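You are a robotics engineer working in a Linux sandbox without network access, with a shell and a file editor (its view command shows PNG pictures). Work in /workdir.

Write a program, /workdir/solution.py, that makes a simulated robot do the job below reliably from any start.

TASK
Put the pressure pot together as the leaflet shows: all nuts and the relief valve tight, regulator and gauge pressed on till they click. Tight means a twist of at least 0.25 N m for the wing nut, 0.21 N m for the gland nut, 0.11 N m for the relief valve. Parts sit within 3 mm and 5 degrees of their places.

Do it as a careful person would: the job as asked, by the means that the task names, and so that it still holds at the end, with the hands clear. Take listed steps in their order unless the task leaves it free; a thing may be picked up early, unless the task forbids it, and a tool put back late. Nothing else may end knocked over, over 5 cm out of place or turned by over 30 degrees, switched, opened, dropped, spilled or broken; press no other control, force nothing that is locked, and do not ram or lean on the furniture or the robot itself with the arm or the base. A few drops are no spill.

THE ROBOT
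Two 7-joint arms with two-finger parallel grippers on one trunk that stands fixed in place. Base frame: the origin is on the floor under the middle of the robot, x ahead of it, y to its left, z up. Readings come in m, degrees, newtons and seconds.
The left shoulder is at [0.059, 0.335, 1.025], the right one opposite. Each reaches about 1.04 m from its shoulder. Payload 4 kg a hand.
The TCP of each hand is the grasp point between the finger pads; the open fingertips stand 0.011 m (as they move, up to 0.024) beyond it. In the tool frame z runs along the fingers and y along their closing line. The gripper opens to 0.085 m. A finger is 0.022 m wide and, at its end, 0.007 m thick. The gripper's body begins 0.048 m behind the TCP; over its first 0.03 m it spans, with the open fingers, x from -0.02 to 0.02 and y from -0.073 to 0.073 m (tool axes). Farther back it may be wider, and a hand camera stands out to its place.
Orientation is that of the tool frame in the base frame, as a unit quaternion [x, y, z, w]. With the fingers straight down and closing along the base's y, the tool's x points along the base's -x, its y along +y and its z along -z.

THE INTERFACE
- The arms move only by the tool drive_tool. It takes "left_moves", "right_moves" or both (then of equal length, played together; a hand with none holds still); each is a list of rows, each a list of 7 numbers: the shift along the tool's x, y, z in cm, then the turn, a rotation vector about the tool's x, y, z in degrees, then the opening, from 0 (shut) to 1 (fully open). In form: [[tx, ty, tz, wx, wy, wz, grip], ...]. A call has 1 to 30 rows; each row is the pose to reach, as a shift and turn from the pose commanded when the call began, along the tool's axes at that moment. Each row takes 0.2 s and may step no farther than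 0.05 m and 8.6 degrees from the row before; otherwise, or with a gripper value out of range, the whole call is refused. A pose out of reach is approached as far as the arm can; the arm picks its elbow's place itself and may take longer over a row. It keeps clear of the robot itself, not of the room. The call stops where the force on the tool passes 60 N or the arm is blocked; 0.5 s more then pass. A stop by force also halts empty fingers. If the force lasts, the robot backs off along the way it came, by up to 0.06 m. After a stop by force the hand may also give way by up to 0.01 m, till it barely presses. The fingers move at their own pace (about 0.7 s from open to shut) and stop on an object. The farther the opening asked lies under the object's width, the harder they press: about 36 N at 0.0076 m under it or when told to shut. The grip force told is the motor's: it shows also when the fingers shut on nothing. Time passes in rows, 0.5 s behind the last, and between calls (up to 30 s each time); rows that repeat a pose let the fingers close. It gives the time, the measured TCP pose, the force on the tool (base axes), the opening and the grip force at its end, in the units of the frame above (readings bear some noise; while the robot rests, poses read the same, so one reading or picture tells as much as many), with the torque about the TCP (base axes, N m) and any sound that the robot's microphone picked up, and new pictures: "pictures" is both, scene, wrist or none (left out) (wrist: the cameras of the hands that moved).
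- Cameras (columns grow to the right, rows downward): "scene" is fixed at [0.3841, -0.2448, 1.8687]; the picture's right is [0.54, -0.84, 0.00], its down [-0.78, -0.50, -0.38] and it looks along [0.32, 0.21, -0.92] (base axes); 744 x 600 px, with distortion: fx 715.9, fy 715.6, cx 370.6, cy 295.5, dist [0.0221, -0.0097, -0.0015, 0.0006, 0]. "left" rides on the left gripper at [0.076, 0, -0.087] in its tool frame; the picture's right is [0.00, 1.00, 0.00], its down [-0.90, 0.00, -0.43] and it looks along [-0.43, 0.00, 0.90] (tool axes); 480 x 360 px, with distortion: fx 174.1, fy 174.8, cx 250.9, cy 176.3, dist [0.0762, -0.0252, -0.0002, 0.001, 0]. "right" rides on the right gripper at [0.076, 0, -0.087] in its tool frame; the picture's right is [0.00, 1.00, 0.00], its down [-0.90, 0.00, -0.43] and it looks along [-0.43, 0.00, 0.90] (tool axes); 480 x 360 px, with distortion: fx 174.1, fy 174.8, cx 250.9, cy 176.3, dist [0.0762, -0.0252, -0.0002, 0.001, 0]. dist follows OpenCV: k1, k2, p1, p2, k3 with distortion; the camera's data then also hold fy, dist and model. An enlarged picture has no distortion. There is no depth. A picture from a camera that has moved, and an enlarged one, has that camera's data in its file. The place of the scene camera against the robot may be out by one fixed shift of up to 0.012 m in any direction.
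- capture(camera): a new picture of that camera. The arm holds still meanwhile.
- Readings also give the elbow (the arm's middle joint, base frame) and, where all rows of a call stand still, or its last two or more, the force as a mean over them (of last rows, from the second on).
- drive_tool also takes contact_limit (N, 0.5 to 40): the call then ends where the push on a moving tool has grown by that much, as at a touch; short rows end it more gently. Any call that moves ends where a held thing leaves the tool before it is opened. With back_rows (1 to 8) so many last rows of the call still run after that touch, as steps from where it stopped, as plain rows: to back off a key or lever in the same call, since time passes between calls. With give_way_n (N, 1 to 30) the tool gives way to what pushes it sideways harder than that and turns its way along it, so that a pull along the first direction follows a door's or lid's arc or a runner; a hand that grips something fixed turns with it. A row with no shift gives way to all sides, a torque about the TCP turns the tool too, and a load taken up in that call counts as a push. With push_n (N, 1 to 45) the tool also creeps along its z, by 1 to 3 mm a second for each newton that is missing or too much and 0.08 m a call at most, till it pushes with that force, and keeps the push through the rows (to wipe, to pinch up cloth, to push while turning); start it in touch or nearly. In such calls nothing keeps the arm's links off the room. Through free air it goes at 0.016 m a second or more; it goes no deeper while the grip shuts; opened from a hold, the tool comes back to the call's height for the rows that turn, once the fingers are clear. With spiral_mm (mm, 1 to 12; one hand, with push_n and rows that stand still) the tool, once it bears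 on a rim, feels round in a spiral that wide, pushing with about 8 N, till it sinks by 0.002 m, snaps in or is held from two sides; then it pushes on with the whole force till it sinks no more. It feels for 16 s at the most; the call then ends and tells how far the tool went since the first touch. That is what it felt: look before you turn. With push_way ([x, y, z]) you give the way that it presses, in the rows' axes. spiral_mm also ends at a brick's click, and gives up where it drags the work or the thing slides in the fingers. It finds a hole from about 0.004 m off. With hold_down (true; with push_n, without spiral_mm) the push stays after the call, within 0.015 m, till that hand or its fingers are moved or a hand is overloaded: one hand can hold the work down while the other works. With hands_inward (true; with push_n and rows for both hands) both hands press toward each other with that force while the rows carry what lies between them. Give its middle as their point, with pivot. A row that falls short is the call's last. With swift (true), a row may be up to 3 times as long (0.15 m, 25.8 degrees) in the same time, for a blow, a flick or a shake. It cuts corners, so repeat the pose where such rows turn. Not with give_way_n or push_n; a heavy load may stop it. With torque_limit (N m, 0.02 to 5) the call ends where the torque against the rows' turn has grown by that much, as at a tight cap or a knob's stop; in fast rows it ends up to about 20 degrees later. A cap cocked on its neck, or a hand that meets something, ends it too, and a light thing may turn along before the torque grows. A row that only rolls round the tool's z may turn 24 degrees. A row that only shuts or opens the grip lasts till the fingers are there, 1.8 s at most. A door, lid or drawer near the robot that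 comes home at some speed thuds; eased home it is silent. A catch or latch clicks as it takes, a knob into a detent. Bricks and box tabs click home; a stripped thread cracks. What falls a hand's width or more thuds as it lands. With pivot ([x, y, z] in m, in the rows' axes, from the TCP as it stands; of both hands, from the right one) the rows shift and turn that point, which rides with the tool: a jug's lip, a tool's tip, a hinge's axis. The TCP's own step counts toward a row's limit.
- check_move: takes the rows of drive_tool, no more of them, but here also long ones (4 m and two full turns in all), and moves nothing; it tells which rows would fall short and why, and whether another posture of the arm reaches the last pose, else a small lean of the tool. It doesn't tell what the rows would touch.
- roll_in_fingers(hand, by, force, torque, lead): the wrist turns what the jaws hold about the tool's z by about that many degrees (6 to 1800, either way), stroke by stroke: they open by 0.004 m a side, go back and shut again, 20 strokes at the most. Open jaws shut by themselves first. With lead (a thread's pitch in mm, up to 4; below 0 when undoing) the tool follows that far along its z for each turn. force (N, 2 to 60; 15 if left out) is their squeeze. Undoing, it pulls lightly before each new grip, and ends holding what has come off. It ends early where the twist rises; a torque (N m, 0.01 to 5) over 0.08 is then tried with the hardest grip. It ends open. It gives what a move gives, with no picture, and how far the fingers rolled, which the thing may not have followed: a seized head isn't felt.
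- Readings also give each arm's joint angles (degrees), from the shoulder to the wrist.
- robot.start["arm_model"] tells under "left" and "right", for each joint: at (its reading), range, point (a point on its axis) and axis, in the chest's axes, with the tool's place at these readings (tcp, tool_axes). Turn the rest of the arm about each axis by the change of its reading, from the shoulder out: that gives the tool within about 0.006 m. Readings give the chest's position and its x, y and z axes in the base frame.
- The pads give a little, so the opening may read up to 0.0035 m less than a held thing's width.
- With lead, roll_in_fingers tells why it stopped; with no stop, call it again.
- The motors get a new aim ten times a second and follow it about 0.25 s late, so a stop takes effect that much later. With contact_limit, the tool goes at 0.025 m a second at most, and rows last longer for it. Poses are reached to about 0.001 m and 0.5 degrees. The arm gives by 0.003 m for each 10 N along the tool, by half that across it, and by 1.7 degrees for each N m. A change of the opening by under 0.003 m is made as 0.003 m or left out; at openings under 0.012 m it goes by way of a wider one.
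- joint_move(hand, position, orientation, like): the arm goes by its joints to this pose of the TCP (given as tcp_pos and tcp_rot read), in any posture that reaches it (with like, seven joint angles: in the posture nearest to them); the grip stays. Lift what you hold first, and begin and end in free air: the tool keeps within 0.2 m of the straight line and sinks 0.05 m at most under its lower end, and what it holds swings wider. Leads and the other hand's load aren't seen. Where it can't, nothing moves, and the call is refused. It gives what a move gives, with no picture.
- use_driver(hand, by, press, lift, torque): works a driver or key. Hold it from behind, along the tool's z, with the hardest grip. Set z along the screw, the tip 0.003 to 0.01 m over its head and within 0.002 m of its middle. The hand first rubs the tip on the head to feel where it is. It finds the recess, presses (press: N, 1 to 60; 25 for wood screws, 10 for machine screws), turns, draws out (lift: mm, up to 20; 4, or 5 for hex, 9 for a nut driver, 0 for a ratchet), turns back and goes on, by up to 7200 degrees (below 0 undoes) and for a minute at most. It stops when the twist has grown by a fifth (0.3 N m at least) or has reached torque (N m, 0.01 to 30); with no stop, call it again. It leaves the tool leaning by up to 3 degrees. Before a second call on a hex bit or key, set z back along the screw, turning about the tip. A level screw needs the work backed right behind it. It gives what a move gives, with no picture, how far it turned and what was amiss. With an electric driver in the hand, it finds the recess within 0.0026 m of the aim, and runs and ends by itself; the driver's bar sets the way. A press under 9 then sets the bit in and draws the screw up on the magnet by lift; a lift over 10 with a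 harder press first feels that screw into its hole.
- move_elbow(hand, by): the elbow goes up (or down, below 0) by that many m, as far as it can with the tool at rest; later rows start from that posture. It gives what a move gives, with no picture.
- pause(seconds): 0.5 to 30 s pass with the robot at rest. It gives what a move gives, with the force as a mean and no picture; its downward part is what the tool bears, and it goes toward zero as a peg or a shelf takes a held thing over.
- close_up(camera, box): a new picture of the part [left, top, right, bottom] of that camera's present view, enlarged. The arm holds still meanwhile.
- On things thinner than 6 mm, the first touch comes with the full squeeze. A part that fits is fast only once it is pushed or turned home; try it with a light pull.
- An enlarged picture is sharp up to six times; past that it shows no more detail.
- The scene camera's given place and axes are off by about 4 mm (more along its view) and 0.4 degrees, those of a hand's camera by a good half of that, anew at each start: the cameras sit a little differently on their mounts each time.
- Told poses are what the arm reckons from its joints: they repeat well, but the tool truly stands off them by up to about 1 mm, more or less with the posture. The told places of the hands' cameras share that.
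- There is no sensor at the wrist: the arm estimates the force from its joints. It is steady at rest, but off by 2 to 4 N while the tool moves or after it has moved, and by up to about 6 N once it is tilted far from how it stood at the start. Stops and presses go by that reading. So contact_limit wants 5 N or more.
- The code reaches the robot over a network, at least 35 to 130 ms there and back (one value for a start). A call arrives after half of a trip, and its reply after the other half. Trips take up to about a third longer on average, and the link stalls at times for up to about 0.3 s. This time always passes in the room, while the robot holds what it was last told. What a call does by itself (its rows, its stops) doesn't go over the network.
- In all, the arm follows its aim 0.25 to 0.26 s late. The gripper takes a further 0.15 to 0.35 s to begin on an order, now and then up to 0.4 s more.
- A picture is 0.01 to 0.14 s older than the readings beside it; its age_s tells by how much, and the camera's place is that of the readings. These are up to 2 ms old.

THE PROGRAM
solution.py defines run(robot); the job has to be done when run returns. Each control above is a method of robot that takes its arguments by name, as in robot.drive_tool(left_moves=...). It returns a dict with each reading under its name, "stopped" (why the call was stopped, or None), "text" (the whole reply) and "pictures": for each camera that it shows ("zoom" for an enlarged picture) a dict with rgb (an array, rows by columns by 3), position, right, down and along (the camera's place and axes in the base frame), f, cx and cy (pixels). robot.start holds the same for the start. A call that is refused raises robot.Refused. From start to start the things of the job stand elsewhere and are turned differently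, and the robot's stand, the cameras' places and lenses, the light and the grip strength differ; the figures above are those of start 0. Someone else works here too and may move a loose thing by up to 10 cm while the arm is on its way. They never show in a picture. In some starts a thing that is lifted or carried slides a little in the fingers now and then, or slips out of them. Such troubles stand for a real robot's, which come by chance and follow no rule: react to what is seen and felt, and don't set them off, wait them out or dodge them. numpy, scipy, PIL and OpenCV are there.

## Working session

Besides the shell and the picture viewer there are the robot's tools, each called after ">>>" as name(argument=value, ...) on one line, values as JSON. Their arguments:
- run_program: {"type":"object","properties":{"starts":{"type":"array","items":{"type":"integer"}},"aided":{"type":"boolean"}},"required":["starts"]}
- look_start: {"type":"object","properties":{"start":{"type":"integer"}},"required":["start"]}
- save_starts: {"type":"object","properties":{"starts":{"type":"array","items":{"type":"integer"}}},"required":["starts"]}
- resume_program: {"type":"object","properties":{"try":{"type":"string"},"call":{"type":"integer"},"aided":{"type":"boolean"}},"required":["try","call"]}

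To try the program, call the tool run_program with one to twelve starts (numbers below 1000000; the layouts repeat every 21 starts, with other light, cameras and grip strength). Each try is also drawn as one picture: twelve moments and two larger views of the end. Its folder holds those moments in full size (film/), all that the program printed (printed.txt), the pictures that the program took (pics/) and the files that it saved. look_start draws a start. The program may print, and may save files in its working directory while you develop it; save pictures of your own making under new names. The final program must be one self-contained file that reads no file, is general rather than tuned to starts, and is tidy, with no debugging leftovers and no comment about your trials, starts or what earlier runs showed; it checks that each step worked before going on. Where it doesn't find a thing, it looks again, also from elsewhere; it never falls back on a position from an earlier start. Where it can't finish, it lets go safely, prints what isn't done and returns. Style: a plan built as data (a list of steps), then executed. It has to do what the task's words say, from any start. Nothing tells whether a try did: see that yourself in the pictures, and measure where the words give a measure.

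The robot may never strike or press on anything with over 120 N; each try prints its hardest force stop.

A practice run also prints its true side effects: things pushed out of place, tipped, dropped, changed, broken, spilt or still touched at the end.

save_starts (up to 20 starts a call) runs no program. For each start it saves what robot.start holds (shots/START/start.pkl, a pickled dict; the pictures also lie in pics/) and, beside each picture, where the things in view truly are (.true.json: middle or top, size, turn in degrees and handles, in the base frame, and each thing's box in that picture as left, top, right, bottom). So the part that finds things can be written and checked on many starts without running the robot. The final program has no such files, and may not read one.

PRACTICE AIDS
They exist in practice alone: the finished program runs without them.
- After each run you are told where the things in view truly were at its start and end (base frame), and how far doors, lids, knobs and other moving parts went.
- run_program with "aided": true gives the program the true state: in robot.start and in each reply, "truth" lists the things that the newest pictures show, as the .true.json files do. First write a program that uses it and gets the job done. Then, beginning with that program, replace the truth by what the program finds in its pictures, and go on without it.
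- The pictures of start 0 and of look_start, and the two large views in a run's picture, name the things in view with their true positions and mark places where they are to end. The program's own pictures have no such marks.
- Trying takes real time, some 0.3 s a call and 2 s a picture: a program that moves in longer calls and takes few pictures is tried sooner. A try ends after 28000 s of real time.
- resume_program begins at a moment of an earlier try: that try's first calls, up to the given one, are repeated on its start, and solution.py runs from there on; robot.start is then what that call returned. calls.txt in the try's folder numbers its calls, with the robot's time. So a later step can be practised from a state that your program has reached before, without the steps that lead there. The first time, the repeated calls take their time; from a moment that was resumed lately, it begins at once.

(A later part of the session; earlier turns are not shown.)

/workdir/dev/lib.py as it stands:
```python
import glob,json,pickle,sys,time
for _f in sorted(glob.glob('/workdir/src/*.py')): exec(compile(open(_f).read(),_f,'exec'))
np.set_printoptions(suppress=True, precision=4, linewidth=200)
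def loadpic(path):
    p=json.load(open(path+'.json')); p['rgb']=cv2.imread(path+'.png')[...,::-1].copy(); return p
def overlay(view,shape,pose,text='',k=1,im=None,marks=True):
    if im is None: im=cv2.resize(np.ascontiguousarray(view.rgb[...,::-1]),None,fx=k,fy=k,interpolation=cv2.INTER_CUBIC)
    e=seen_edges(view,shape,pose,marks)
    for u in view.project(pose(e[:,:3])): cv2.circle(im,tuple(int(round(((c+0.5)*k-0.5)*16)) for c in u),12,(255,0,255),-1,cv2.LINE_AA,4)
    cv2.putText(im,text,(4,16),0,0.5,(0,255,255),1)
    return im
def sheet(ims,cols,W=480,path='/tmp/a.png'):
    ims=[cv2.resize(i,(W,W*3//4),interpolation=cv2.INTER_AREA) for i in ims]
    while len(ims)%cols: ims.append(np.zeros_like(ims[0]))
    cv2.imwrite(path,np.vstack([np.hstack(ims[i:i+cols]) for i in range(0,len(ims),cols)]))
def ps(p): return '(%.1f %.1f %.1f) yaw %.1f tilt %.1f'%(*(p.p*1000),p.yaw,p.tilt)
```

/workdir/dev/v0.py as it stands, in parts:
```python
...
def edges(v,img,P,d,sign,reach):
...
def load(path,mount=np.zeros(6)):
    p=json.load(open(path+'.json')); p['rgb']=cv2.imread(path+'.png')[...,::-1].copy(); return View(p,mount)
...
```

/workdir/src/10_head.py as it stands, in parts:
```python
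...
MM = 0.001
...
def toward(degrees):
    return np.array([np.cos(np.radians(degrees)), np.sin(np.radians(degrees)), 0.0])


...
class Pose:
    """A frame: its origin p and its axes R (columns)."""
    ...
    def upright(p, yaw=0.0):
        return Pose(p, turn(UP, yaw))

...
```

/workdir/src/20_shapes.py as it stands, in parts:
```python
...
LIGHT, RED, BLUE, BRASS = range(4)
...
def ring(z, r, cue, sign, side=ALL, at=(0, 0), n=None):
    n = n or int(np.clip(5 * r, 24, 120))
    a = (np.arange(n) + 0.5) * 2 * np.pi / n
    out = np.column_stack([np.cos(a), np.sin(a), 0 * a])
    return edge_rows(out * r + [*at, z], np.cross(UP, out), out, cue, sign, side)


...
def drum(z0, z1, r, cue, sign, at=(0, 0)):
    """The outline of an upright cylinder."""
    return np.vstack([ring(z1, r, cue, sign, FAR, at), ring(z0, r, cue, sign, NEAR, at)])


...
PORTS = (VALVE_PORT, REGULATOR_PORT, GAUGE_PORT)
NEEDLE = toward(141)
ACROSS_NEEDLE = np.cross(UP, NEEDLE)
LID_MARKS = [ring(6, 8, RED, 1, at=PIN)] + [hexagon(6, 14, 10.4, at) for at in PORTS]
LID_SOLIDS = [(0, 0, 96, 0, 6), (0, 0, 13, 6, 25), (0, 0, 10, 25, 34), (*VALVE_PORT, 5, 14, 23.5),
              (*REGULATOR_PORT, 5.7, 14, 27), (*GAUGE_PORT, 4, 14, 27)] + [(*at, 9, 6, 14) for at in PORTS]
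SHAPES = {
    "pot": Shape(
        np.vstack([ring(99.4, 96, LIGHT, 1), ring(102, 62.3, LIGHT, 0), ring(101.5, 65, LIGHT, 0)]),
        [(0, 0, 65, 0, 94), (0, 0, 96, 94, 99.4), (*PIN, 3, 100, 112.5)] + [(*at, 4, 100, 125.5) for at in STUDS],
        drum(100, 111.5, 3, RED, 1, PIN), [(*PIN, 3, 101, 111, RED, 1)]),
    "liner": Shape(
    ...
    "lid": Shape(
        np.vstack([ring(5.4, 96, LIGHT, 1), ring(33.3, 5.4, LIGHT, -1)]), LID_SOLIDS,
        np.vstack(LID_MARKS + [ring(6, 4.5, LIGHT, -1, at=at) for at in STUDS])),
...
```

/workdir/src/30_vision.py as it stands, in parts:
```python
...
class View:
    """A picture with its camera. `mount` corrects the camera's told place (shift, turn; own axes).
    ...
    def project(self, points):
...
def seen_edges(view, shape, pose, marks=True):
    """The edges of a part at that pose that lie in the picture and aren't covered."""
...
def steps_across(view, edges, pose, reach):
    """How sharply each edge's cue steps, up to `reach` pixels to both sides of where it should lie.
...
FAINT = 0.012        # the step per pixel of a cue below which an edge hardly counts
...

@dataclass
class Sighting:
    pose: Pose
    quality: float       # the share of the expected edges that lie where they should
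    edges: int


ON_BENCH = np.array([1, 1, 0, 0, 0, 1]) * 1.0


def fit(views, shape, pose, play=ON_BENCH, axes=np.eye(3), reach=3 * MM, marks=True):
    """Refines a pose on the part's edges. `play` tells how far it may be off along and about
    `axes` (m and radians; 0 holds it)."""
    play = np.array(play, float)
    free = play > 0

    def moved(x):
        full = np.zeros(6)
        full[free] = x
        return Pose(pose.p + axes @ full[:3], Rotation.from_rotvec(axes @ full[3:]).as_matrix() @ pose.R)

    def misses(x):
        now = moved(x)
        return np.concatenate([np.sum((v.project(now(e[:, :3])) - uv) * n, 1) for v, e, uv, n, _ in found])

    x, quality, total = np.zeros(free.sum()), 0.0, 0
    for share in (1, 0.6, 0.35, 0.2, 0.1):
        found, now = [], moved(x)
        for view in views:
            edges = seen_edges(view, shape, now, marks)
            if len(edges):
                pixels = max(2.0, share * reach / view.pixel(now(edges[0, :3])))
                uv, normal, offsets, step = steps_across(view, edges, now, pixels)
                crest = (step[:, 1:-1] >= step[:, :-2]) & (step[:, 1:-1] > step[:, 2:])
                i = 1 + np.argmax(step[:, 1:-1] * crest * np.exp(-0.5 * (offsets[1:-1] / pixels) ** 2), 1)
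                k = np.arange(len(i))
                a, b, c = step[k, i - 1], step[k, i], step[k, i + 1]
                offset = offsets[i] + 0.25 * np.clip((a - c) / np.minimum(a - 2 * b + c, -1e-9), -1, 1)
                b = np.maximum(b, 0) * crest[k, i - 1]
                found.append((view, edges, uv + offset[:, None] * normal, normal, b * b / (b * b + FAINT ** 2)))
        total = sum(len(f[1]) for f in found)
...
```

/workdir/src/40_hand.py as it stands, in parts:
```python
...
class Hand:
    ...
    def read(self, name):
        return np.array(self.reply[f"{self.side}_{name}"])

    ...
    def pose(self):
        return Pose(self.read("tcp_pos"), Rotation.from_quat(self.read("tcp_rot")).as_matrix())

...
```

View /workdir/start0/pics/000_scene.png

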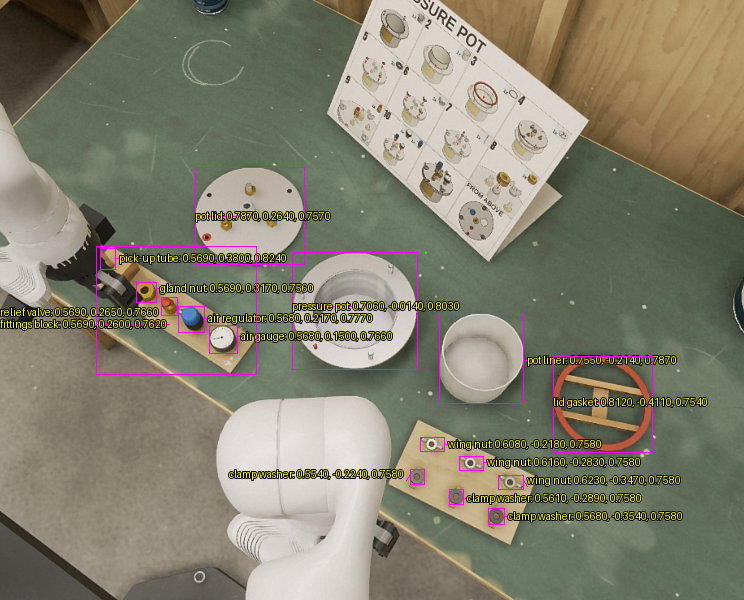

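View /workdir/runs/003_start5/pics/004_zoom.png

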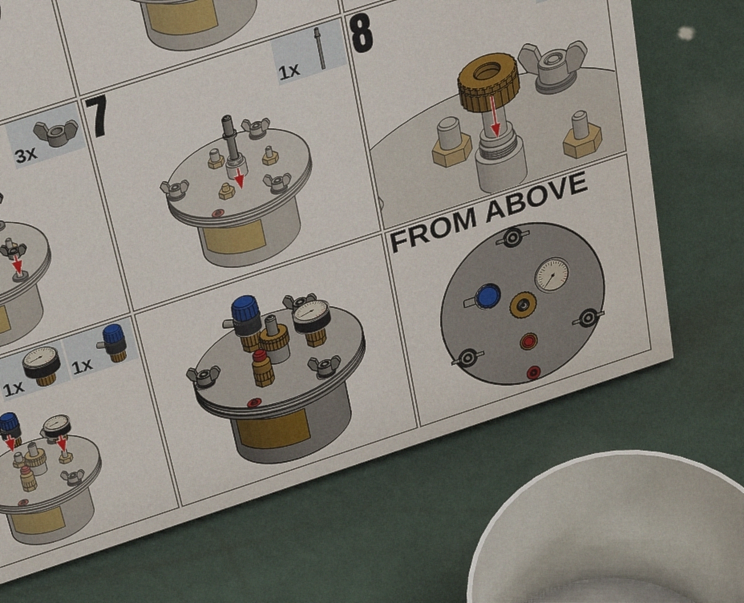

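```bash
cd /workdir && ls runs; tail -45 runs/009_start5/log.txt | cut -c1-330; cat shots/5/pics/000_scene.true.json | python3 -c "
import json,sys
d=json.load(sys.stdin)
for t in (d if isinstance(d,list) else d.get('things',d)): print(t)"
```

```text
003_start5
004_start5
005_start5
006_start5
007_start5
008_start5
009_start5
[{'name': 'pot liner', 'centre': [0.594, -0.017, 0.792], 'size': [0.122, 0.122, 0.095], 'yaw': -75.0, 'tilt': 0, 'foot_top_z': [0.745, 0.84]}] [{'name': 'pressure pot', 'centre': [0.594, -0.016, 0.803], 'size': [0.192, 0.192, 0.126], 'yaw': -89.0, 'tilt': 0, 'foot_top_z': [0.74, 0.865]}]
  #63 t97 r n20 [ 708.2 -389.2  976.5] yaw90.0 ln0.3 F [-0.1  0.1 -0.9] M [ 0.12 -0.12  0.02] gap30.1/0 q3,4,7 [ 32.  36. -75.] 
  #64 t98 r n6 [ 708.2 -389.2  856.6] yaw90.2 ln0.3 F [ 0.1  0.6 -0.3] M [-0.04 -0.04  0.07] gap30.1/0 q3,4,7 [ 32.  51. -71.] 
see gasket scan0.98 q0.65 (779.6 -390.1 752.0) yaw -4.0 tilt 0.0
  #66 t100 r n2 [ 709.2 -389.9  797.4] yaw90.2 ln0.1 F [ 0.5 -0.2 -0.4] M [0.06 0.03 0.1 ] gap30.1/0 q3,4,7 [ 31.  55. -70.] 
  #67 t101 r n1{'contact_limit': 8} [ 708.4 -389.9  776.9] yaw90.2 ln0.3 F [ 1.  -0.2 -0.6] M [0.03 0.02 0.09] gap30.1/0 q3,4,7 [ 30.  56. -70.] 
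  #68 t103 r n1 [ 708.4 -389.9  777.1] yaw90.2 ln0.2 F [ 1.  -0.1 -0.3] M [0.02 0.03 0.08] gap10.1/34 q3,4,7 [ 30.  56. -70.] 
inhand gasket q0.72 moved [ 0.4564  0.7294 -0.02  ] [ 0.6  -0.43  0.  ]
  #70 t105 r n5 [ 708.7 -390.1  797.4] yaw90.2 ln0.2 F [ 0.6  0.1 -0.4] M [0.06 0.18 0.  ] gap10.1/33 q3,4,7 [ 31.  55. -70.] 
inhand gasket q0.68 moved [ 0.1667 -0.0531  0.195 ] [ 0.17 -0.21 -0.  ]
  #73 t107 r n8 [ 708.1 -390.1  917.6] yaw90.2 ln0.2 F [ 1.1  0.8 -1.4] M [-0.1   0.15  0.06] gap10.1/34 q3,4,7 [ 32.  45. -73.] 
  #74 t112 r n18 [534.  -49.9 905.8] yaw121.2 ln0.9 F [ 1.8 -0.1 -0.2] M [0.01 0.19 0.01] gap10.1/34 q3,4,7 [ 26.  76. -76.] 
inhand gasket q0.60 moved [ 0.0971 -0.3826  0.3096] [-0.06 -0.16  0.  ]
see pot scan0.70 q0.84 (595.6 -15.2 740.0) yaw 3.9 tilt 0.0
  #77 t113 r n1 [537.2 -53.3 878.8] yaw124.1 ln1.2 F [0.8 0.3 0. ] M [-0.04  0.11 -0.02] gap10.1/34 q3,4,7 [ 25.  78. -73.] 
  #78 t114 r n1{'contact_limit': 6} [537.  -53.2 868.9] yaw124.1 ln1.2 F [ 0.1 -0.7  2.2] M [0.13 0.04 0.11] gap10.1/34 q3,4,7 [ 25.  78. -73.] stopped in row 1 (right hand): the force on the tool changed by as much as was asked; the commanded pose now lies on the row's line, as far along as the tool got
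inhand gasket q0.68 moved [-0.0313 -0.2018 -0.3153] [0.69 0.03 0.  ]
  #80 t116 r n1 [536.4 -52.8 868.6] yaw124.1 ln1.2 F [ 0.1 -0.6  0.8] M [ 0.22 -0.02  0.1 ] gap16.0/0 q3,4,7 [ 25.  78. -73.] 
  #81 t117 r n5 [537.2 -53.3 949.1] yaw124.1 ln1.2 F [0.3 0.3 0.3] M [ 0.05 -0.02 -0.06] gap16.0/0 q3,4,7 [ 26.  71. -75.] 
see gasket scan0.98 q0.68 (595.7 -14.1 840.0) yaw 3.9 tilt 0.0
[{'name': 'lid gasket', 'centre': [0.595, -0.014, 0.844], 'size': [0.153, 0.153, 0.004], 'yaw': -61.0, 'tilt': 1, 'foot_top_z': [0.839, 0.848]}] [{'name': 'pressure pot', 'centre': [0.594, -0.016, 0.803], 'size': [0.192, 0.192, 0.126], 'yaw': -89.0, 'tilt': 0, 'foot_top_z': [0.74, 0.865]}]
  #84 t121 r n15 [ 347.8 -449.  1049.2] yaw179.7 ln0.1 F [ 1.9  0.3 -0.5] M [ 0.01  0.34 -0.05] gap16.0/0 q3,4,7 [ 32. 106.  23.] 
  #85 t125 l n17 [820.3 274.2 973. ] yaw-177.7 ln19.6 F [-0.5 -1.  -0.1] M [ 0.11  0.01 -0.08] gap36.4/0 q3,4,7 [19. 36. -2.] 
  #86 t127 l n6 [820.  274.  852.8] yaw-177.9 ln20.0 F [-0.3 -1.5  0.4] M [ 0.27 -0.03  0.08] gap36.4/0 q3,4,7 [18. 50.  0.] 
see lid scan1.00 q0.85 (826.2 274.3 740.0) yaw 1.9 tilt 0.0
  #88 t128 l n2 [820.1 275.1 803.3] yaw-177.7 ln20.0 F [ 0.1  0.1 -0.4] M [ 0.07 -0.06 -0.02] gap36.4/0 q3,4,7 [18. 53.  2.] 
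  #89 t130 l n1{'contact_limit': 8} [819.8 274.5 773.2] yaw-177.8 ln20.0 F [-0.2 -2.3 -0.3] M [ 0.49 -0.04  0.12] gap36.4/0 q3,4,7 [17. 54.  2.] 
  #90 t132 l n1 [819.9 274.3 773.6] yaw-178.3 ln20.0 F [ 0.2 -1.8  0.7] M [0.23 0.13 0.23] gap25.9/34 q3,4,7 [17. 54.  3.] 
inhand lid q0.89 moved [ 0.529  -0.1147  0.5118] [ 0.06 -0.4   0.08]
  #92 t133 l n5 [819.8 274.9 793.2] yaw-178.3 ln19.9 F [-0.2  0.6 -6.7] M [ 0.07 -0.02 -0.27] gap25.9/34 q3,4,7 [17. 53.  2.] 
inhand lid q0.88 moved [-0.0625  0.0759 -0.0272] [0.04 0.28 0.05]
  #94 t136 l n10 [820.3 274.9 943.8] yaw-178.3 ln19.9 F [ 0.3 -0.5 -5.7] M [ 0.24  0.02 -0.16] gap25.9/34 q3,4,7 [18. 41. -0.] 
  #95 t140 l n14 [588.7 104.8 944.2] yaw-176.3 ln19.9 F [ 0.1 -0.1 -6. ] M [ 0.18  0.01 -0.11] gap25.9/33 q3,4,7 [ 27.  90. -24.] 
see pot scan0.53 q0.79 (595.4 -17.5 740.0) yaw 6.4 tilt 0.0
  #97 t142 l n8 [589.4 -18.3 914.4] yaw-173.6 ln20.1 F [ 0.9 -1.1 -5.8] M [ 0.23  0.09 -0.03] gap25.9/34 q3,4,7 [ 30.  77. -38.] 
inhand lid q0.91 moved [-0.427   0.7936 -0.1086] [-0.11  0.28 -0.05]
  #99 t143 l n1 [588.8 -17.6 904.9] yaw-173.7 ln20.0 F [-0.8  0.8 -4.3] M [-0.07 -0.04 -0.14] gap25.9/34 q3,4,7 [ 30.  77. -38.] 
  #100 t144 l n1{'contact_limit': 7} [588.8 -17.4 898.8] yaw-173.6 ln20.0 F [-1.7  0.4 -1.7] M [ 0.   -0.05 -0.01] gap25.9/33 q3,4,7 [ 29.  78. -38.] stopped in row 1 (left hand): the force on the tool changed by as much as was asked; the commanded pose now lies on the row's line, as far along as the tool got
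inhand lid q0.92 moved [ 0.6547 -0.8039  0.0536] [ 0.2  -0.21 -0.05]
lid at (595.8 -16.8 865.0) yaw 6.6 tilt 0.1
  #102 t146 l n1 [589.  -17.5 899.2] yaw-173.7 ln20.0 F [-0.9 -1.2  0.2] M [ 0.13 -0.15  0.05] gap35.6/0 q3,4,7 [ 29.  78. -38.] 
  #103 t147 l n5 [589.4 -17.7 979.2] yaw-173.6 ln20.0 F [-0.5 -0.6 -2. ] M [ 0.29 -0.27 -0.1 ] gap35.6/0 q3,4,7 [ 30.  70. -38.] 
see lid scan0.50 q0.23 (601.7 -19.4 844.0) yaw 8.8 tilt 0.0
[{'name': 'pot lid', 'centre': [0.595, -0.017, 0.882], 'size': [0.192, 0.192, 0.034], 'yaw': -83.0, 'tilt': 0, 'foot_top_z': [0.865, 0.899]}] [{'name': 'pressure pot', 'centre': [0.594, -0.016, 0.803], 'size': [0.192, 0.192, 0.126], 'yaw': -89.0, 'tilt': 0, 'foot_top_z': [0.74, 0.865]}]
  #106 t152 l n18 [ 350.1  450.3 1051. ] yaw-179.8 ln0.2 F [ 0.1 -1.2  1. ] M [ 0.14  0.11 -0.09] gap35.6/0 q3,4,7 [ 43. 105.  24.] 
{'name': 'pressure pot', 'centre': [0.672, -0.011, 0.803], 'size': [0.192, 0.192, 0.126], 'yaw': -89.0, 'tilt': 0, 'foot_top_z': [0.74, 0.865], 'box': [304, 250, 432, 374]}
{'name': 'pot liner', 'centre': [0.763, -0.197, 0.787], 'size': [0.122, 0.122, 0.095], 'yaw': -95.0, 'tilt': 0, 'foot_top_z': [0.74, 0.835], 'box': [397, 169, 475, 260]}
{'name': 'lid gasket', 'centre': [0.779, -0.389, 0.754], 'size': [0.153, 0.153, 0.004], 'yaw': -94.0, 'tilt': 0, 'foot_top_z': [0.752, 0.756], 'box': [472, 125, 561, 204]}
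{'name': 'pot lid', 'centre': [0.826, 0.274, 0.757], 'size': [0.192, 0.192, 0.034], 'yaw': -88.0, 'tilt': 0, 'foot_top_z': [0.74, 0.774], 'box': [105, 287, 226, 403]}
{'name': 'pick-up tube', 'centre': [0.637, 0.436, 0.824], 'size': [0.018, 0.018, 0.152], 'yaw': -98.0, 'tilt': 0, 'foot_top_z': [0.748, 0.9], 'box': [85, 492, 123, 507]}
{'name': 'clamp washer', 'centre': [0.58, -0.198, 0.758], 'size': [0.022, 0.022, 0.004], 'yaw': -94.0, 'tilt': 0, 'foot_top_z': [0.756, 0.76], 'box': [490, 304, 504, 317]}
{'name': 'clamp washer', 'centre': [0.576, -0.263, 0.758], 'size': [0.022, 0.022, 0.004], 'yaw': -94.0, 'tilt': 0, 'foot_top_z': [0.756, 0.76], 'box': [523, 286, 537, 300]}
{'name': 'clamp washer', 'centre': [0.571, -0.328, 0.758], 'size': [0.022, 0.022, 0.004], 'yaw': -94.0, 'tilt': 0, 'foot_top_z': [0.756, 0.76], 'box': [557, 268, 571, 281]}
{'name': 'wing nut', 'centre': [0.635, -0.202, 0.758], 'size': [0.038, 0.017, 0.02], 'yaw': -94.0, 'tilt': 0, 'foot_top_z': [0.748, 0.768], 'box': [468, 275, 489, 290]}
{'name': 'wing nut', 'centre': [0.631, -0.267, 0.758], 'size': [0.038, 0.017, 0.02], 'yaw': -94.0, 'tilt': 0, 'foot_top_z': [0.748, 0.768], 'box': [502, 257, 522, 272]}
{'name': 'wing nut', 'centre': [0.626, -0.332, 0.758], 'size': [0.038, 0.017, 0.02], 'yaw': -94.0, 'tilt': 0, 'foot_top_z': [0.748, 0.768], 'box': [536, 239, 556, 254]}
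{'name': 'gland nut', 'centre': [0.628, 0.373, 0.756], 'size': [0.031, 0.031, 0.016], 'yaw': -98.0, 'tilt': 0, 'foot_top_z': [0.748, 0.763], 'box': [154, 474, 178, 497]}
{'name': 'relief valve', 'centre': [0.621, 0.322, 0.766], 'size': [0.02, 0.02, 0.036], 'yaw': -98.0, 'tilt': 0, 'foot_top_z': [0.748, 0.784], 'box': [190, 462, 207, 477]}
{'name': 'air regulator', 'centre': [0.614, 0.274, 0.777], 'size': [0.043, 0.03, 0.058], 'yaw': -98.0, 'tilt': 0, 'foot_top_z': [0.748, 0.806], 'box': [213, 441, 243, 463]}
{'name': 'air gauge', 'centre': [0.604, 0.208, 0.766], 'size': [0.041, 0.041, 0.037], 'yaw': -98.0, 'tilt': 0, 'foot_top_z': [0.748, 0.785], 'box': [255, 420, 283, 450]}
{'name': 'fittings block', 'centre': [0.62, 0.317, 0.762], 'size': [0.29, 0.07, 0.045], 'yaw': -98.0, 'tilt': 0, 'foot_top_z': [0.74, 0.785], 'box': [96, 408, 291, 534]}
```

```bash
cd /workdir && cat > /tmp/s.py <<'E'
exec(open('/workdir/dev/lib.py').read())
ims=[]
for i in range(20,40):
    im=cv2.imread(f'shots/{i}/pics/000_scene.png'); cv2.putText(im,str(i),(4,40),0,1.4,(0,255,255),3); ims.append(im)
sheet(ims,5,W=380)
E
python3 /tmp/s.py
```

```text
(no output)
```

View /tmp/a.png

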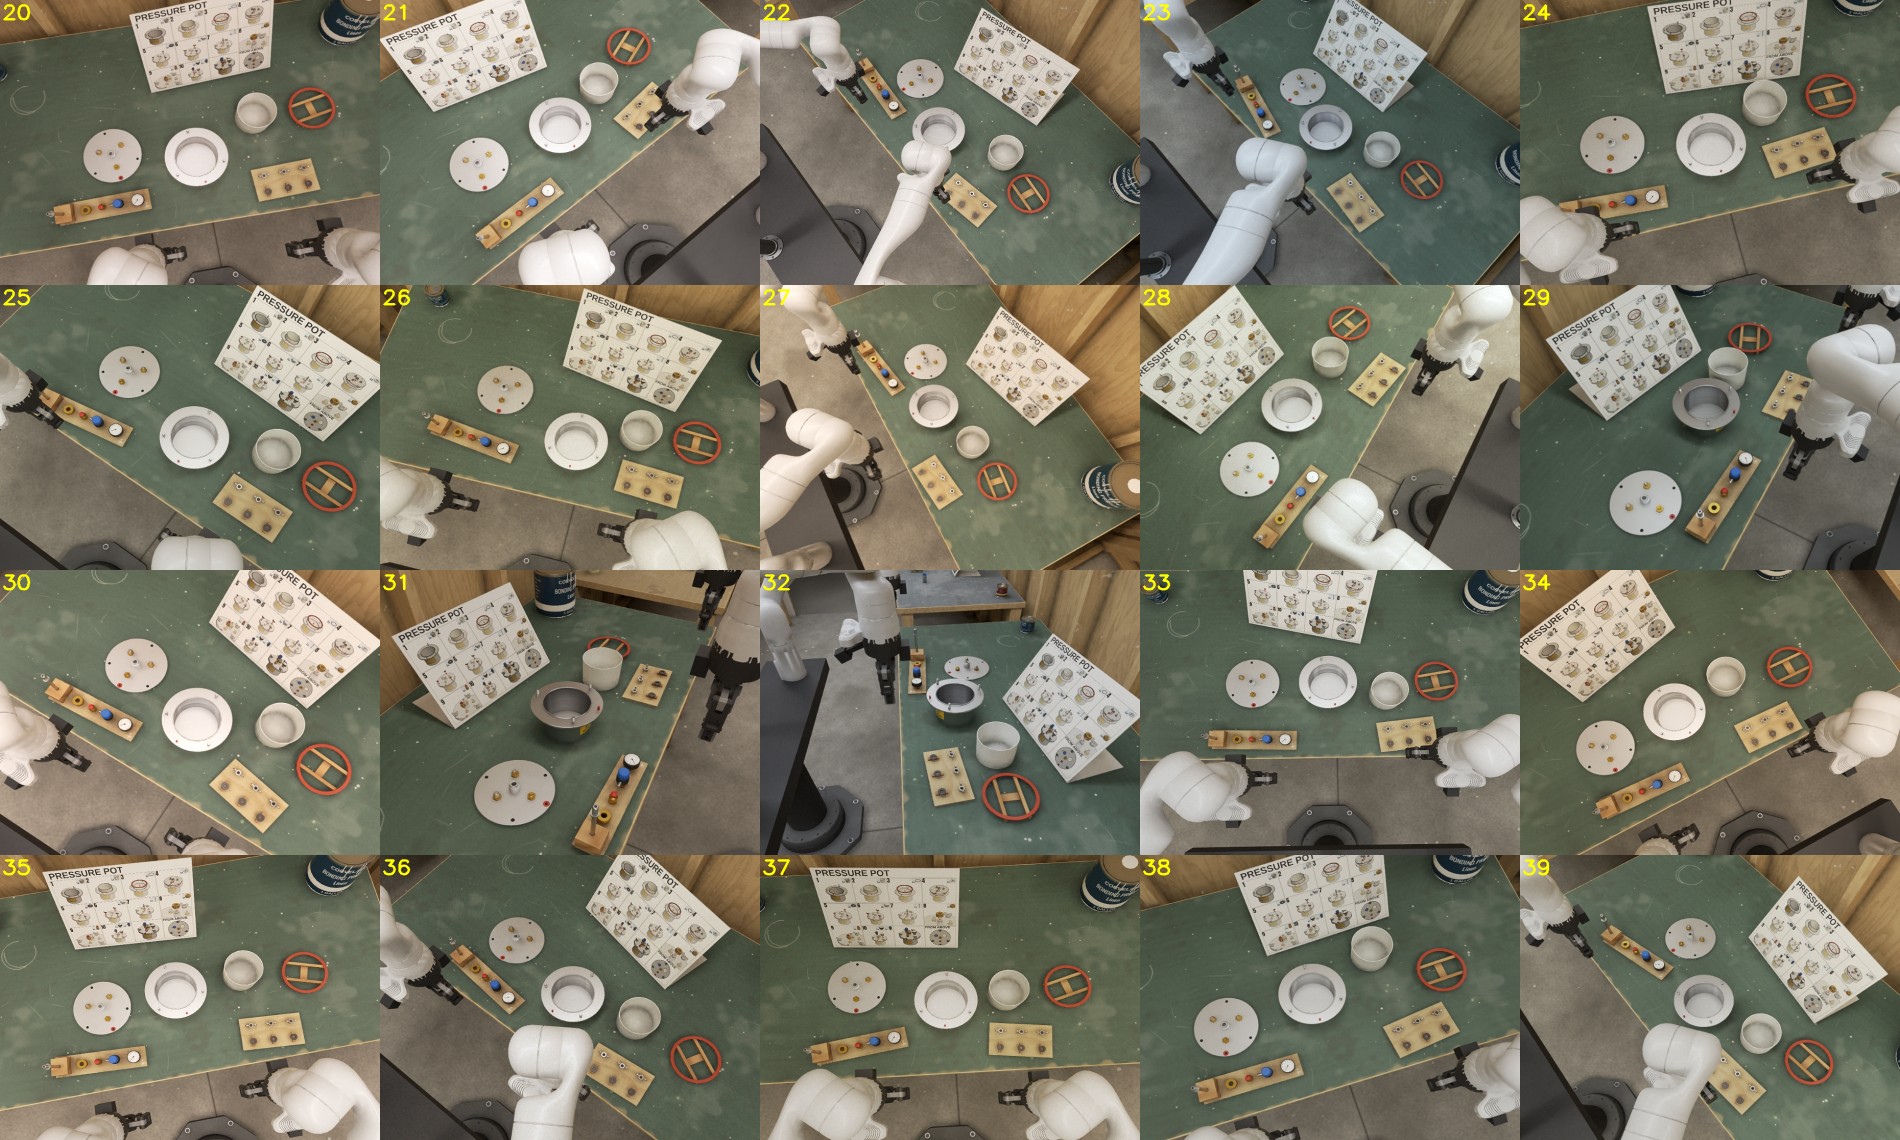

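```bash
cd /workdir && python3 - <<'E'
s=open('src/30_vision.py').read()
i=s.index('@dataclass\nclass Sighting')
s=s[:i]+'''@dataclass
class Sighting:
    pose: Pose
    quality: float       # the share of the expected edges that lie where they should
    edges: int
    doubt: np.ndarray    # how far off it may still be, along and about the axes of the fit


ON_BENCH = (0.02, 0.02, 0, 0, 0, 0.1)


def edge_misses(view, edges, pose, reach, axes):
    """For each edge: how far (pixels) the picture has it off, how that changes with a shift or turn
    along `axes`, and how clear it is."""
    points = pose(edges[:, :3])
    pixels = max(2.0, reach / view.pixel(points.mean(0)))
    uv, normal, offsets, step = steps_across(view, edges, pose, pixels)
    crest = (step[:, 1:-1] >= step[:, :-2]) & (step[:, 1:-1] > step[:, 2:])
    i = 1 + np.argmax(step[:, 1:-1] * crest * np.exp(-0.5 * (offsets[1:-1] / pixels) ** 2), 1)
    k = np.arange(len(i))
    a, b, c = step[k, i - 1], step[k, i], step[k, i + 1]
    miss = offsets[i] + 0.25 * np.clip((a - c) / np.minimum(a - 2 * b + c, -1e-9), -1, 1)
    b = np.maximum(b, 0) * crest[k, i - 1]
    motions = [*axes.T, *(np.cross(axis, points - pose.p) for axis in axes.T)]
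    slopes = np.stack([np.sum((view.project(points + 1e-6 * m) - uv) * normal, 1) / 1e-6 for m in motions], 1)
    return miss, slopes, b * b / (b * b + FAINT ** 2), np.full(len(b), view.pixel(points.mean(0)))


def fit(views, shape, pose, play=ON_BENCH, axes=np.eye(3), reach=3 * MM, marks=True):
    """Refines a pose on the part's edges. `play` tells how far it may be off along and about
    `axes` (m and radians; 0 holds it)."""
    play = np.array(play, float)
    x, now = np.zeros(6), pose
    for share in (1, 0.7, 0.45, 0.3, 0.15, 0.1):
        seen = [(view, seen_edges(view, shape, now, marks)) for view in views]
        count = sum(len(edges) for _, edges in seen)
        if count < 15:
            return Sighting(pose, 0.0, count, play)
        miss, slopes, clear, pixel = map(np.concatenate, zip(*(
            edge_misses(view, edges, now, share * reach, axes) for view, edges in seen if len(edges))))
        spread = np.maximum(0.7, max(0.15 * MM, 0.3 * share * reach) / pixel)
        slopes, left = slopes * play, miss
        for _ in range(4):
            weight = 0.16 * clear / (spread ** 2 + left ** 2)
            stiffness = slopes.T @ (slopes * weight[:, None]) + np.eye(6)
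            dx = np.linalg.solve(stiffness, slopes.T @ (weight * miss) - x)
            left = miss - slopes @ dx
        x = x + dx
        now = Pose(pose.p + axes @ (x * play)[:3], Rotation.from_rotvec(axes @ (x * play)[3:]).as_matrix() @ pose.R)
    quality = float(np.mean(clear * np.exp(-0.125 * (left / np.minimum(spread, 1.2)) ** 2)))
    return Sighting(now, quality, count, np.sqrt(np.diag(np.linalg.inv(stiffness))) * play)
'''
open('src/30_vision.py','w').write(s)
s=open('src/20_shapes.py').read()
s=s.replace("NEEDLE = toward(141)","NEEDLE = toward(135.6)")
s=s.replace("(0, 0, 10, 25, 34)","(0, 0, 10, 25, 33.3)")
s=s.replace("np.vstack([ring(99.4, 96, LIGHT, 1), ring(102","np.vstack([drum(94.6, 99.4, 96, LIGHT, 1), ring(102")
s=s.replace("np.vstack([ring(5.4, 96, LIGHT, 1), ring(33.3","np.vstack([drum(0.6, 5.4, 96, LIGHT, 1), ring(33.3")
open('src/20_shapes.py','w').write(s)
E
ls runs/009_start5/pics | tr '\n' ' '; grep -n "^see\|^inhand\|^cal" runs/009_start5/log.txt | cut -c1-150
```

```text
000_left.json 000_left.png 000_right.json 000_right.png 000_scene.json 000_scene.png 002_zoom.json 002_zoom.png 004_zoom.json 004_zoom.png 007_zoom.json 007_zoom.png 009_zoom.json 009_zoom.png 012_zoom.json 012_zoom.png 014_zoom.json 014_zoom.png 016_zoom.json 016_zoom.png 019_zoom.json 019_zoom.png 021_zoom.json 021_zoom.png 025_zoom.json 025_zoom.png 027_zoom.json 027_zoom.png 030_zoom.json 030_zoom.png 032_zoom.json 032_zoom.png 034_zoom.json 034_zoom.png 037_zoom.json 037_zoom.png 039_zoom.json 039_zoom.png 042_zoom.json 042_zoom.png 044_zoom.json 044_zoom.png 047_zoom.json 047_zoom.png 053_zoom.json 053_zoom.png 056_zoom.json 056_zoom.png 060_zoom.json 060_zoom.png 063_zoom.json 063_zoom.png 067_zoom.json 067_zoom.png 068_zoom.json 068_zoom.png 072_zoom.json 072_zoom.png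 075_right.json 075_right.png 079_zoom.json 079_zoom.png 084_zoom.json 084_zoom.png 086_zoom.json 086_zoom.png 087_right.json 087_right.png 091_zoom.json 091_zoom.png 092_zoom.json 092_zoom.png 095_zoom.json 095_zoom.png 098_right.json 098_right.png 099_zoom.json 099_zoom.png 104_zoom.json 104_zoom.png 109_zoom.json 109_zoom.png 111_zoom.json 111_zoom.png 115_zoom.json 115_zoom.png 117_zoom.json 117_zoom.png 121_zoom.json 121_zoom.png 124_left.json 124_left.png 125_zoom.json 125_zoom.png 10:cal left array([-0.0266,  0.4942,  1.3554,  0.0638, -1.4979,  0.1575]) [ 0.13 -0.05 -0.12  0.18 -0.13 -0.24  0.16  0.03 -0.18  0.04 -0.16  0.07  0.
21:cal right array([-1.9566, -0.1064, -3.9177, -0.2365, -2.9873, -0.0238]) [ 0.05 -0.45 -0.15  0.07  0.49  0.2  -0.13  0.05 -0.1   0.04  0.06  0.25 -0
23:see pot scan0.84 q0.73 (672.8 -10.5 740.0) yaw 1.2 tilt 0.0
28:see pot scan0.82 q0.67 (596.5 -14.8 740.0) yaw 1.2 tilt 0.0
30:see liner scan0.84 q0.78 (764.4 -196.7 740.0) yaw -5.0 tilt 0.0
34:inhand liner q0.86 moved [-1.0133 -1.397   0.5766] [ 0.83 -0.77  0.  ]
36:inhand liner q0.89 moved [-0.6308  1.3501  1.8401] [-1.08  0.04  0.  ]
39:inhand liner q0.87 moved [-0.1125  0.9795  0.4383] [-0.55 -0.15  0.  ]
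40:see pot scan0.21 q0.93 (593.7 -15.2 740.0) yaw 1.2 tilt 0.0
43:inhand liner q0.84 moved [ 1.42    1.1485 -0.5302] [-0.55  0.79 -0.  ]
49:see gasket scan0.98 q0.65 (779.6 -390.1 752.0) yaw -4.0 tilt 0.0
53:inhand gasket q0.72 moved [ 0.4564  0.7294 -0.02  ] [ 0.6  -0.43  0.  ]
55:inhand gasket q0.68 moved [ 0.1667 -0.0531  0.195 ] [ 0.17 -0.21 -0.  ]
58:inhand gasket q0.60 moved [ 0.0971 -0.3826  0.3096] [-0.06 -0.16  0.  ]
59:see pot scan0.70 q0.84 (595.6 -15.2 740.0) yaw 3.9 tilt 0.0
62:inhand gasket q0.68 moved [-0.0313 -0.2018 -0.3153] [0.69 0.03 0.  ]
65:see gasket scan0.98 q0.68 (595.7 -14.1 840.0) yaw 3.9 tilt 0.0
70:see lid scan1.00 q0.85 (826.2 274.3 740.0) yaw 1.9 tilt 0.0
74:inhand lid q0.89 moved [ 0.529  -0.1147  0.5118] [ 0.06 -0.4   0.08]
76:inhand lid q0.88 moved [-0.0625  0.0759 -0.0272] [0.04 0.28 0.05]
79:see pot scan0.53 q0.79 (595.4 -17.5 740.0) yaw 6.4 tilt 0.0
81:inhand lid q0.91 moved [-0.427   0.7936 -0.1086] [-0.11  0.28 -0.05]
84:inhand lid q0.92 moved [ 0.6547 -0.8039  0.0536] [ 0.2  -0.21 -0.05]
88:see lid scan0.50 q0.23 (601.7 -19.4 844.0) yaw 8.8 tilt 0.0
```

```bash
cd /workdir && cat >> dev/lib.py <<'E'
def ring_stats(view,shape,pose,reach=1.5*MM,marks=False):
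    e=seen_edges(view,shape,pose,marks)
    miss,sl,clear,pix=edge_misses(view,e,pose,reach,pose.R)
    P=pose(e[:,:3]); uv=view.project(P); _,n,_,_=steps_across(view,e,pose,2)
    per=np.sum((view.project(pose(e[:,:3]+1e-4*e[:,6:9]))-uv)*n,1)/0.1
    key=np.round(np.column_stack([e[:,2]/MM,np.hypot(e[:,0],e[:,1])/MM,e[:,11]]),1); out=[]
    for k in np.unique(key,axis=0):
        m=np.all(key==k,1)
        if m.sum()>5:
            d=(miss/per)[m]; out.append('z%.1f r%.1f s%d n%d: %+.2f±%.2f c%.2f'%(*k,m.sum(),np.median(d),1.48*np.median(abs(d-np.median(d))),clear[m].mean()))
    return ' | '.join(out)
E
cat > /tmp/s.py <<'E'
exec(open('/workdir/dev/lib.py').read())
mR=np.array([-1.9566, -0.1064, -3.9177, -0.2365, -2.9873, -0.0238])*1e-3; mL=np.array([-0.0266,  0.4942,  1.3554,  0.0638, -1.4979,  0.1575])*1e-3
ims=[]
for pic,m,name,p,yaw in [(47,mR,'pot',(672,-11,740),1),(53,mR,'pot',(594,-16,740),1),(56,mR,'liner',(763,-197,740),0),(79,mR,'gasket',(779,-389,752),0),(104,mL,'lid',(826,274,740),2),(115,mL,'pot',(594,-16,740),1),(25,mR,'washer',(571,-328,756),0),(27,mR,'washer',(571,-328,756),0),(4,mL,'gauge',(604,208,748),-8)]:
    v=View(loadpic('runs/009_start5/pics/%03d_zoom'%pic),m); sh=SHAPES[name]
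    t=time.time(); r=fit([v],sh,Pose.upright(np.array(p)*MM,yaw)); print(name,ps(r.pose),'q%.2f'%r.quality,r.doubt*1000,'%.2fs'%(time.time()-t)); print('   ',ring_stats(v,sh,r.pose))
    ims.append(overlay(v,sh,r.pose,name,k=2))
sheet(ims,3,W=640)
E
python3 /tmp/s.py
```

```text
pot (671.9 -10.4 740.0) yaw 1.3 tilt 0.0 q0.71 [0.1034 0.1163 0.     0.     0.     3.9656] 0.03s
    z99.4 r96.0 s-1 n115: -0.47±0.91 c0.92 | z101.5 r65.0 s0 n120: -0.09±1.10 c0.95 | z102.0 r62.3 s0 n120: +0.32±0.76 c0.96
pot (594.1 -15.3 740.0) yaw 1.0 tilt 0.0 q0.74 [0.0994 0.1107 0.     0.     0.     4.2304] 0.03s
    z99.4 r96.0 s-1 n111: -0.56±1.01 c0.97 | z101.5 r65.0 s0 n120: +0.01±0.99 c0.98 | z102.0 r62.3 s0 n120: +0.36±0.47 c0.89
liner (764.3 -196.7 740.0) yaw 0.0 tilt 0.0 q0.72 [  0.086    0.0879   0.       0.       0.     100.    ] 0.02s
    z0.5 r60.5 s1 n23: -2.36±0.05 c0.39 | z95.0 r59.0 s0 n120: +0.29±0.20 c0.90 | z95.0 r61.0 s0 n120: +0.21±0.21 c0.94
gasket (779.5 -390.1 752.0) yaw 0.0 tilt 0.0 q0.59 [  0.1212   0.105    0.       0.       0.     100.    ] 0.02s
    z0.3 r65.7 s-1 n86: +1.24±0.64 c0.90 | z0.3 r76.3 s1 n28: -0.08±0.11 c0.99 | z3.7 r65.7 s1 n34: +0.24±0.20 c0.99 | z3.7 r76.3 s-1 n92: +0.37±0.43 c0.91
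lid (826.4 274.3 740.0) yaw 1.9 tilt 0.0 q0.80 [0.1115 0.1034 0.     0.     0.     1.8777] 0.03s
    z5.4 r96.0 s-1 n120: -0.43±0.17 c0.92 | z33.3 r5.4 s0 n27: +0.63±0.39 c0.99
pot (594.6 -16.9 740.0) yaw 0.5 tilt 0.0 q0.40 [0.1573 0.1444 0.     0.     0.     9.2304] 0.03s
    z94.6 r96.0 s1 n28: -0.25±1.31 c0.21 | z99.4 r96.0 s-1 n91: -0.52±0.58 c0.70 | z101.5 r65.0 s0 n120: +0.25±0.79 c0.56 | z102.0 r62.3 s0 n120: -0.02±0.64 c0.56
washer (572.1 -328.4 756.0) yaw 0.0 tilt 0.0 q0.85 [  0.1008   0.1065   0.       0.       0.     100.    ] 0.01s
    z0.3 r11.0 s1 n25: -0.23±0.25 c0.99 | z3.7 r4.5 s1 n12: -0.10±0.05 c0.99 | z3.7 r11.0 s-1 n30: -0.10±0.04 c0.99
washer (571.6 -327.7 756.0) yaw -0.0 tilt 0.0 q0.89 [  0.0818   0.0821   0.       0.       0.     100.    ] 0.01s
    z0.3 r11.0 s1 n25: -0.10±0.05 c0.94 | z3.7 r4.5 s1 n12: -0.06±0.04 c0.98 | z3.7 r11.0 s-1 n30: -0.11±0.06 c0.99
gauge (604.3 207.9 748.0) yaw -8.4 tilt 0.0 q0.81 [ 0.0557  0.0544  0.      0.      0.     11.9413] 0.02s
    z17.0 r20.5 s1 n42: -0.58±0.27 c0.99 | z37.0 r18.1 s0 n90: -0.00±0.02 c1.00
```

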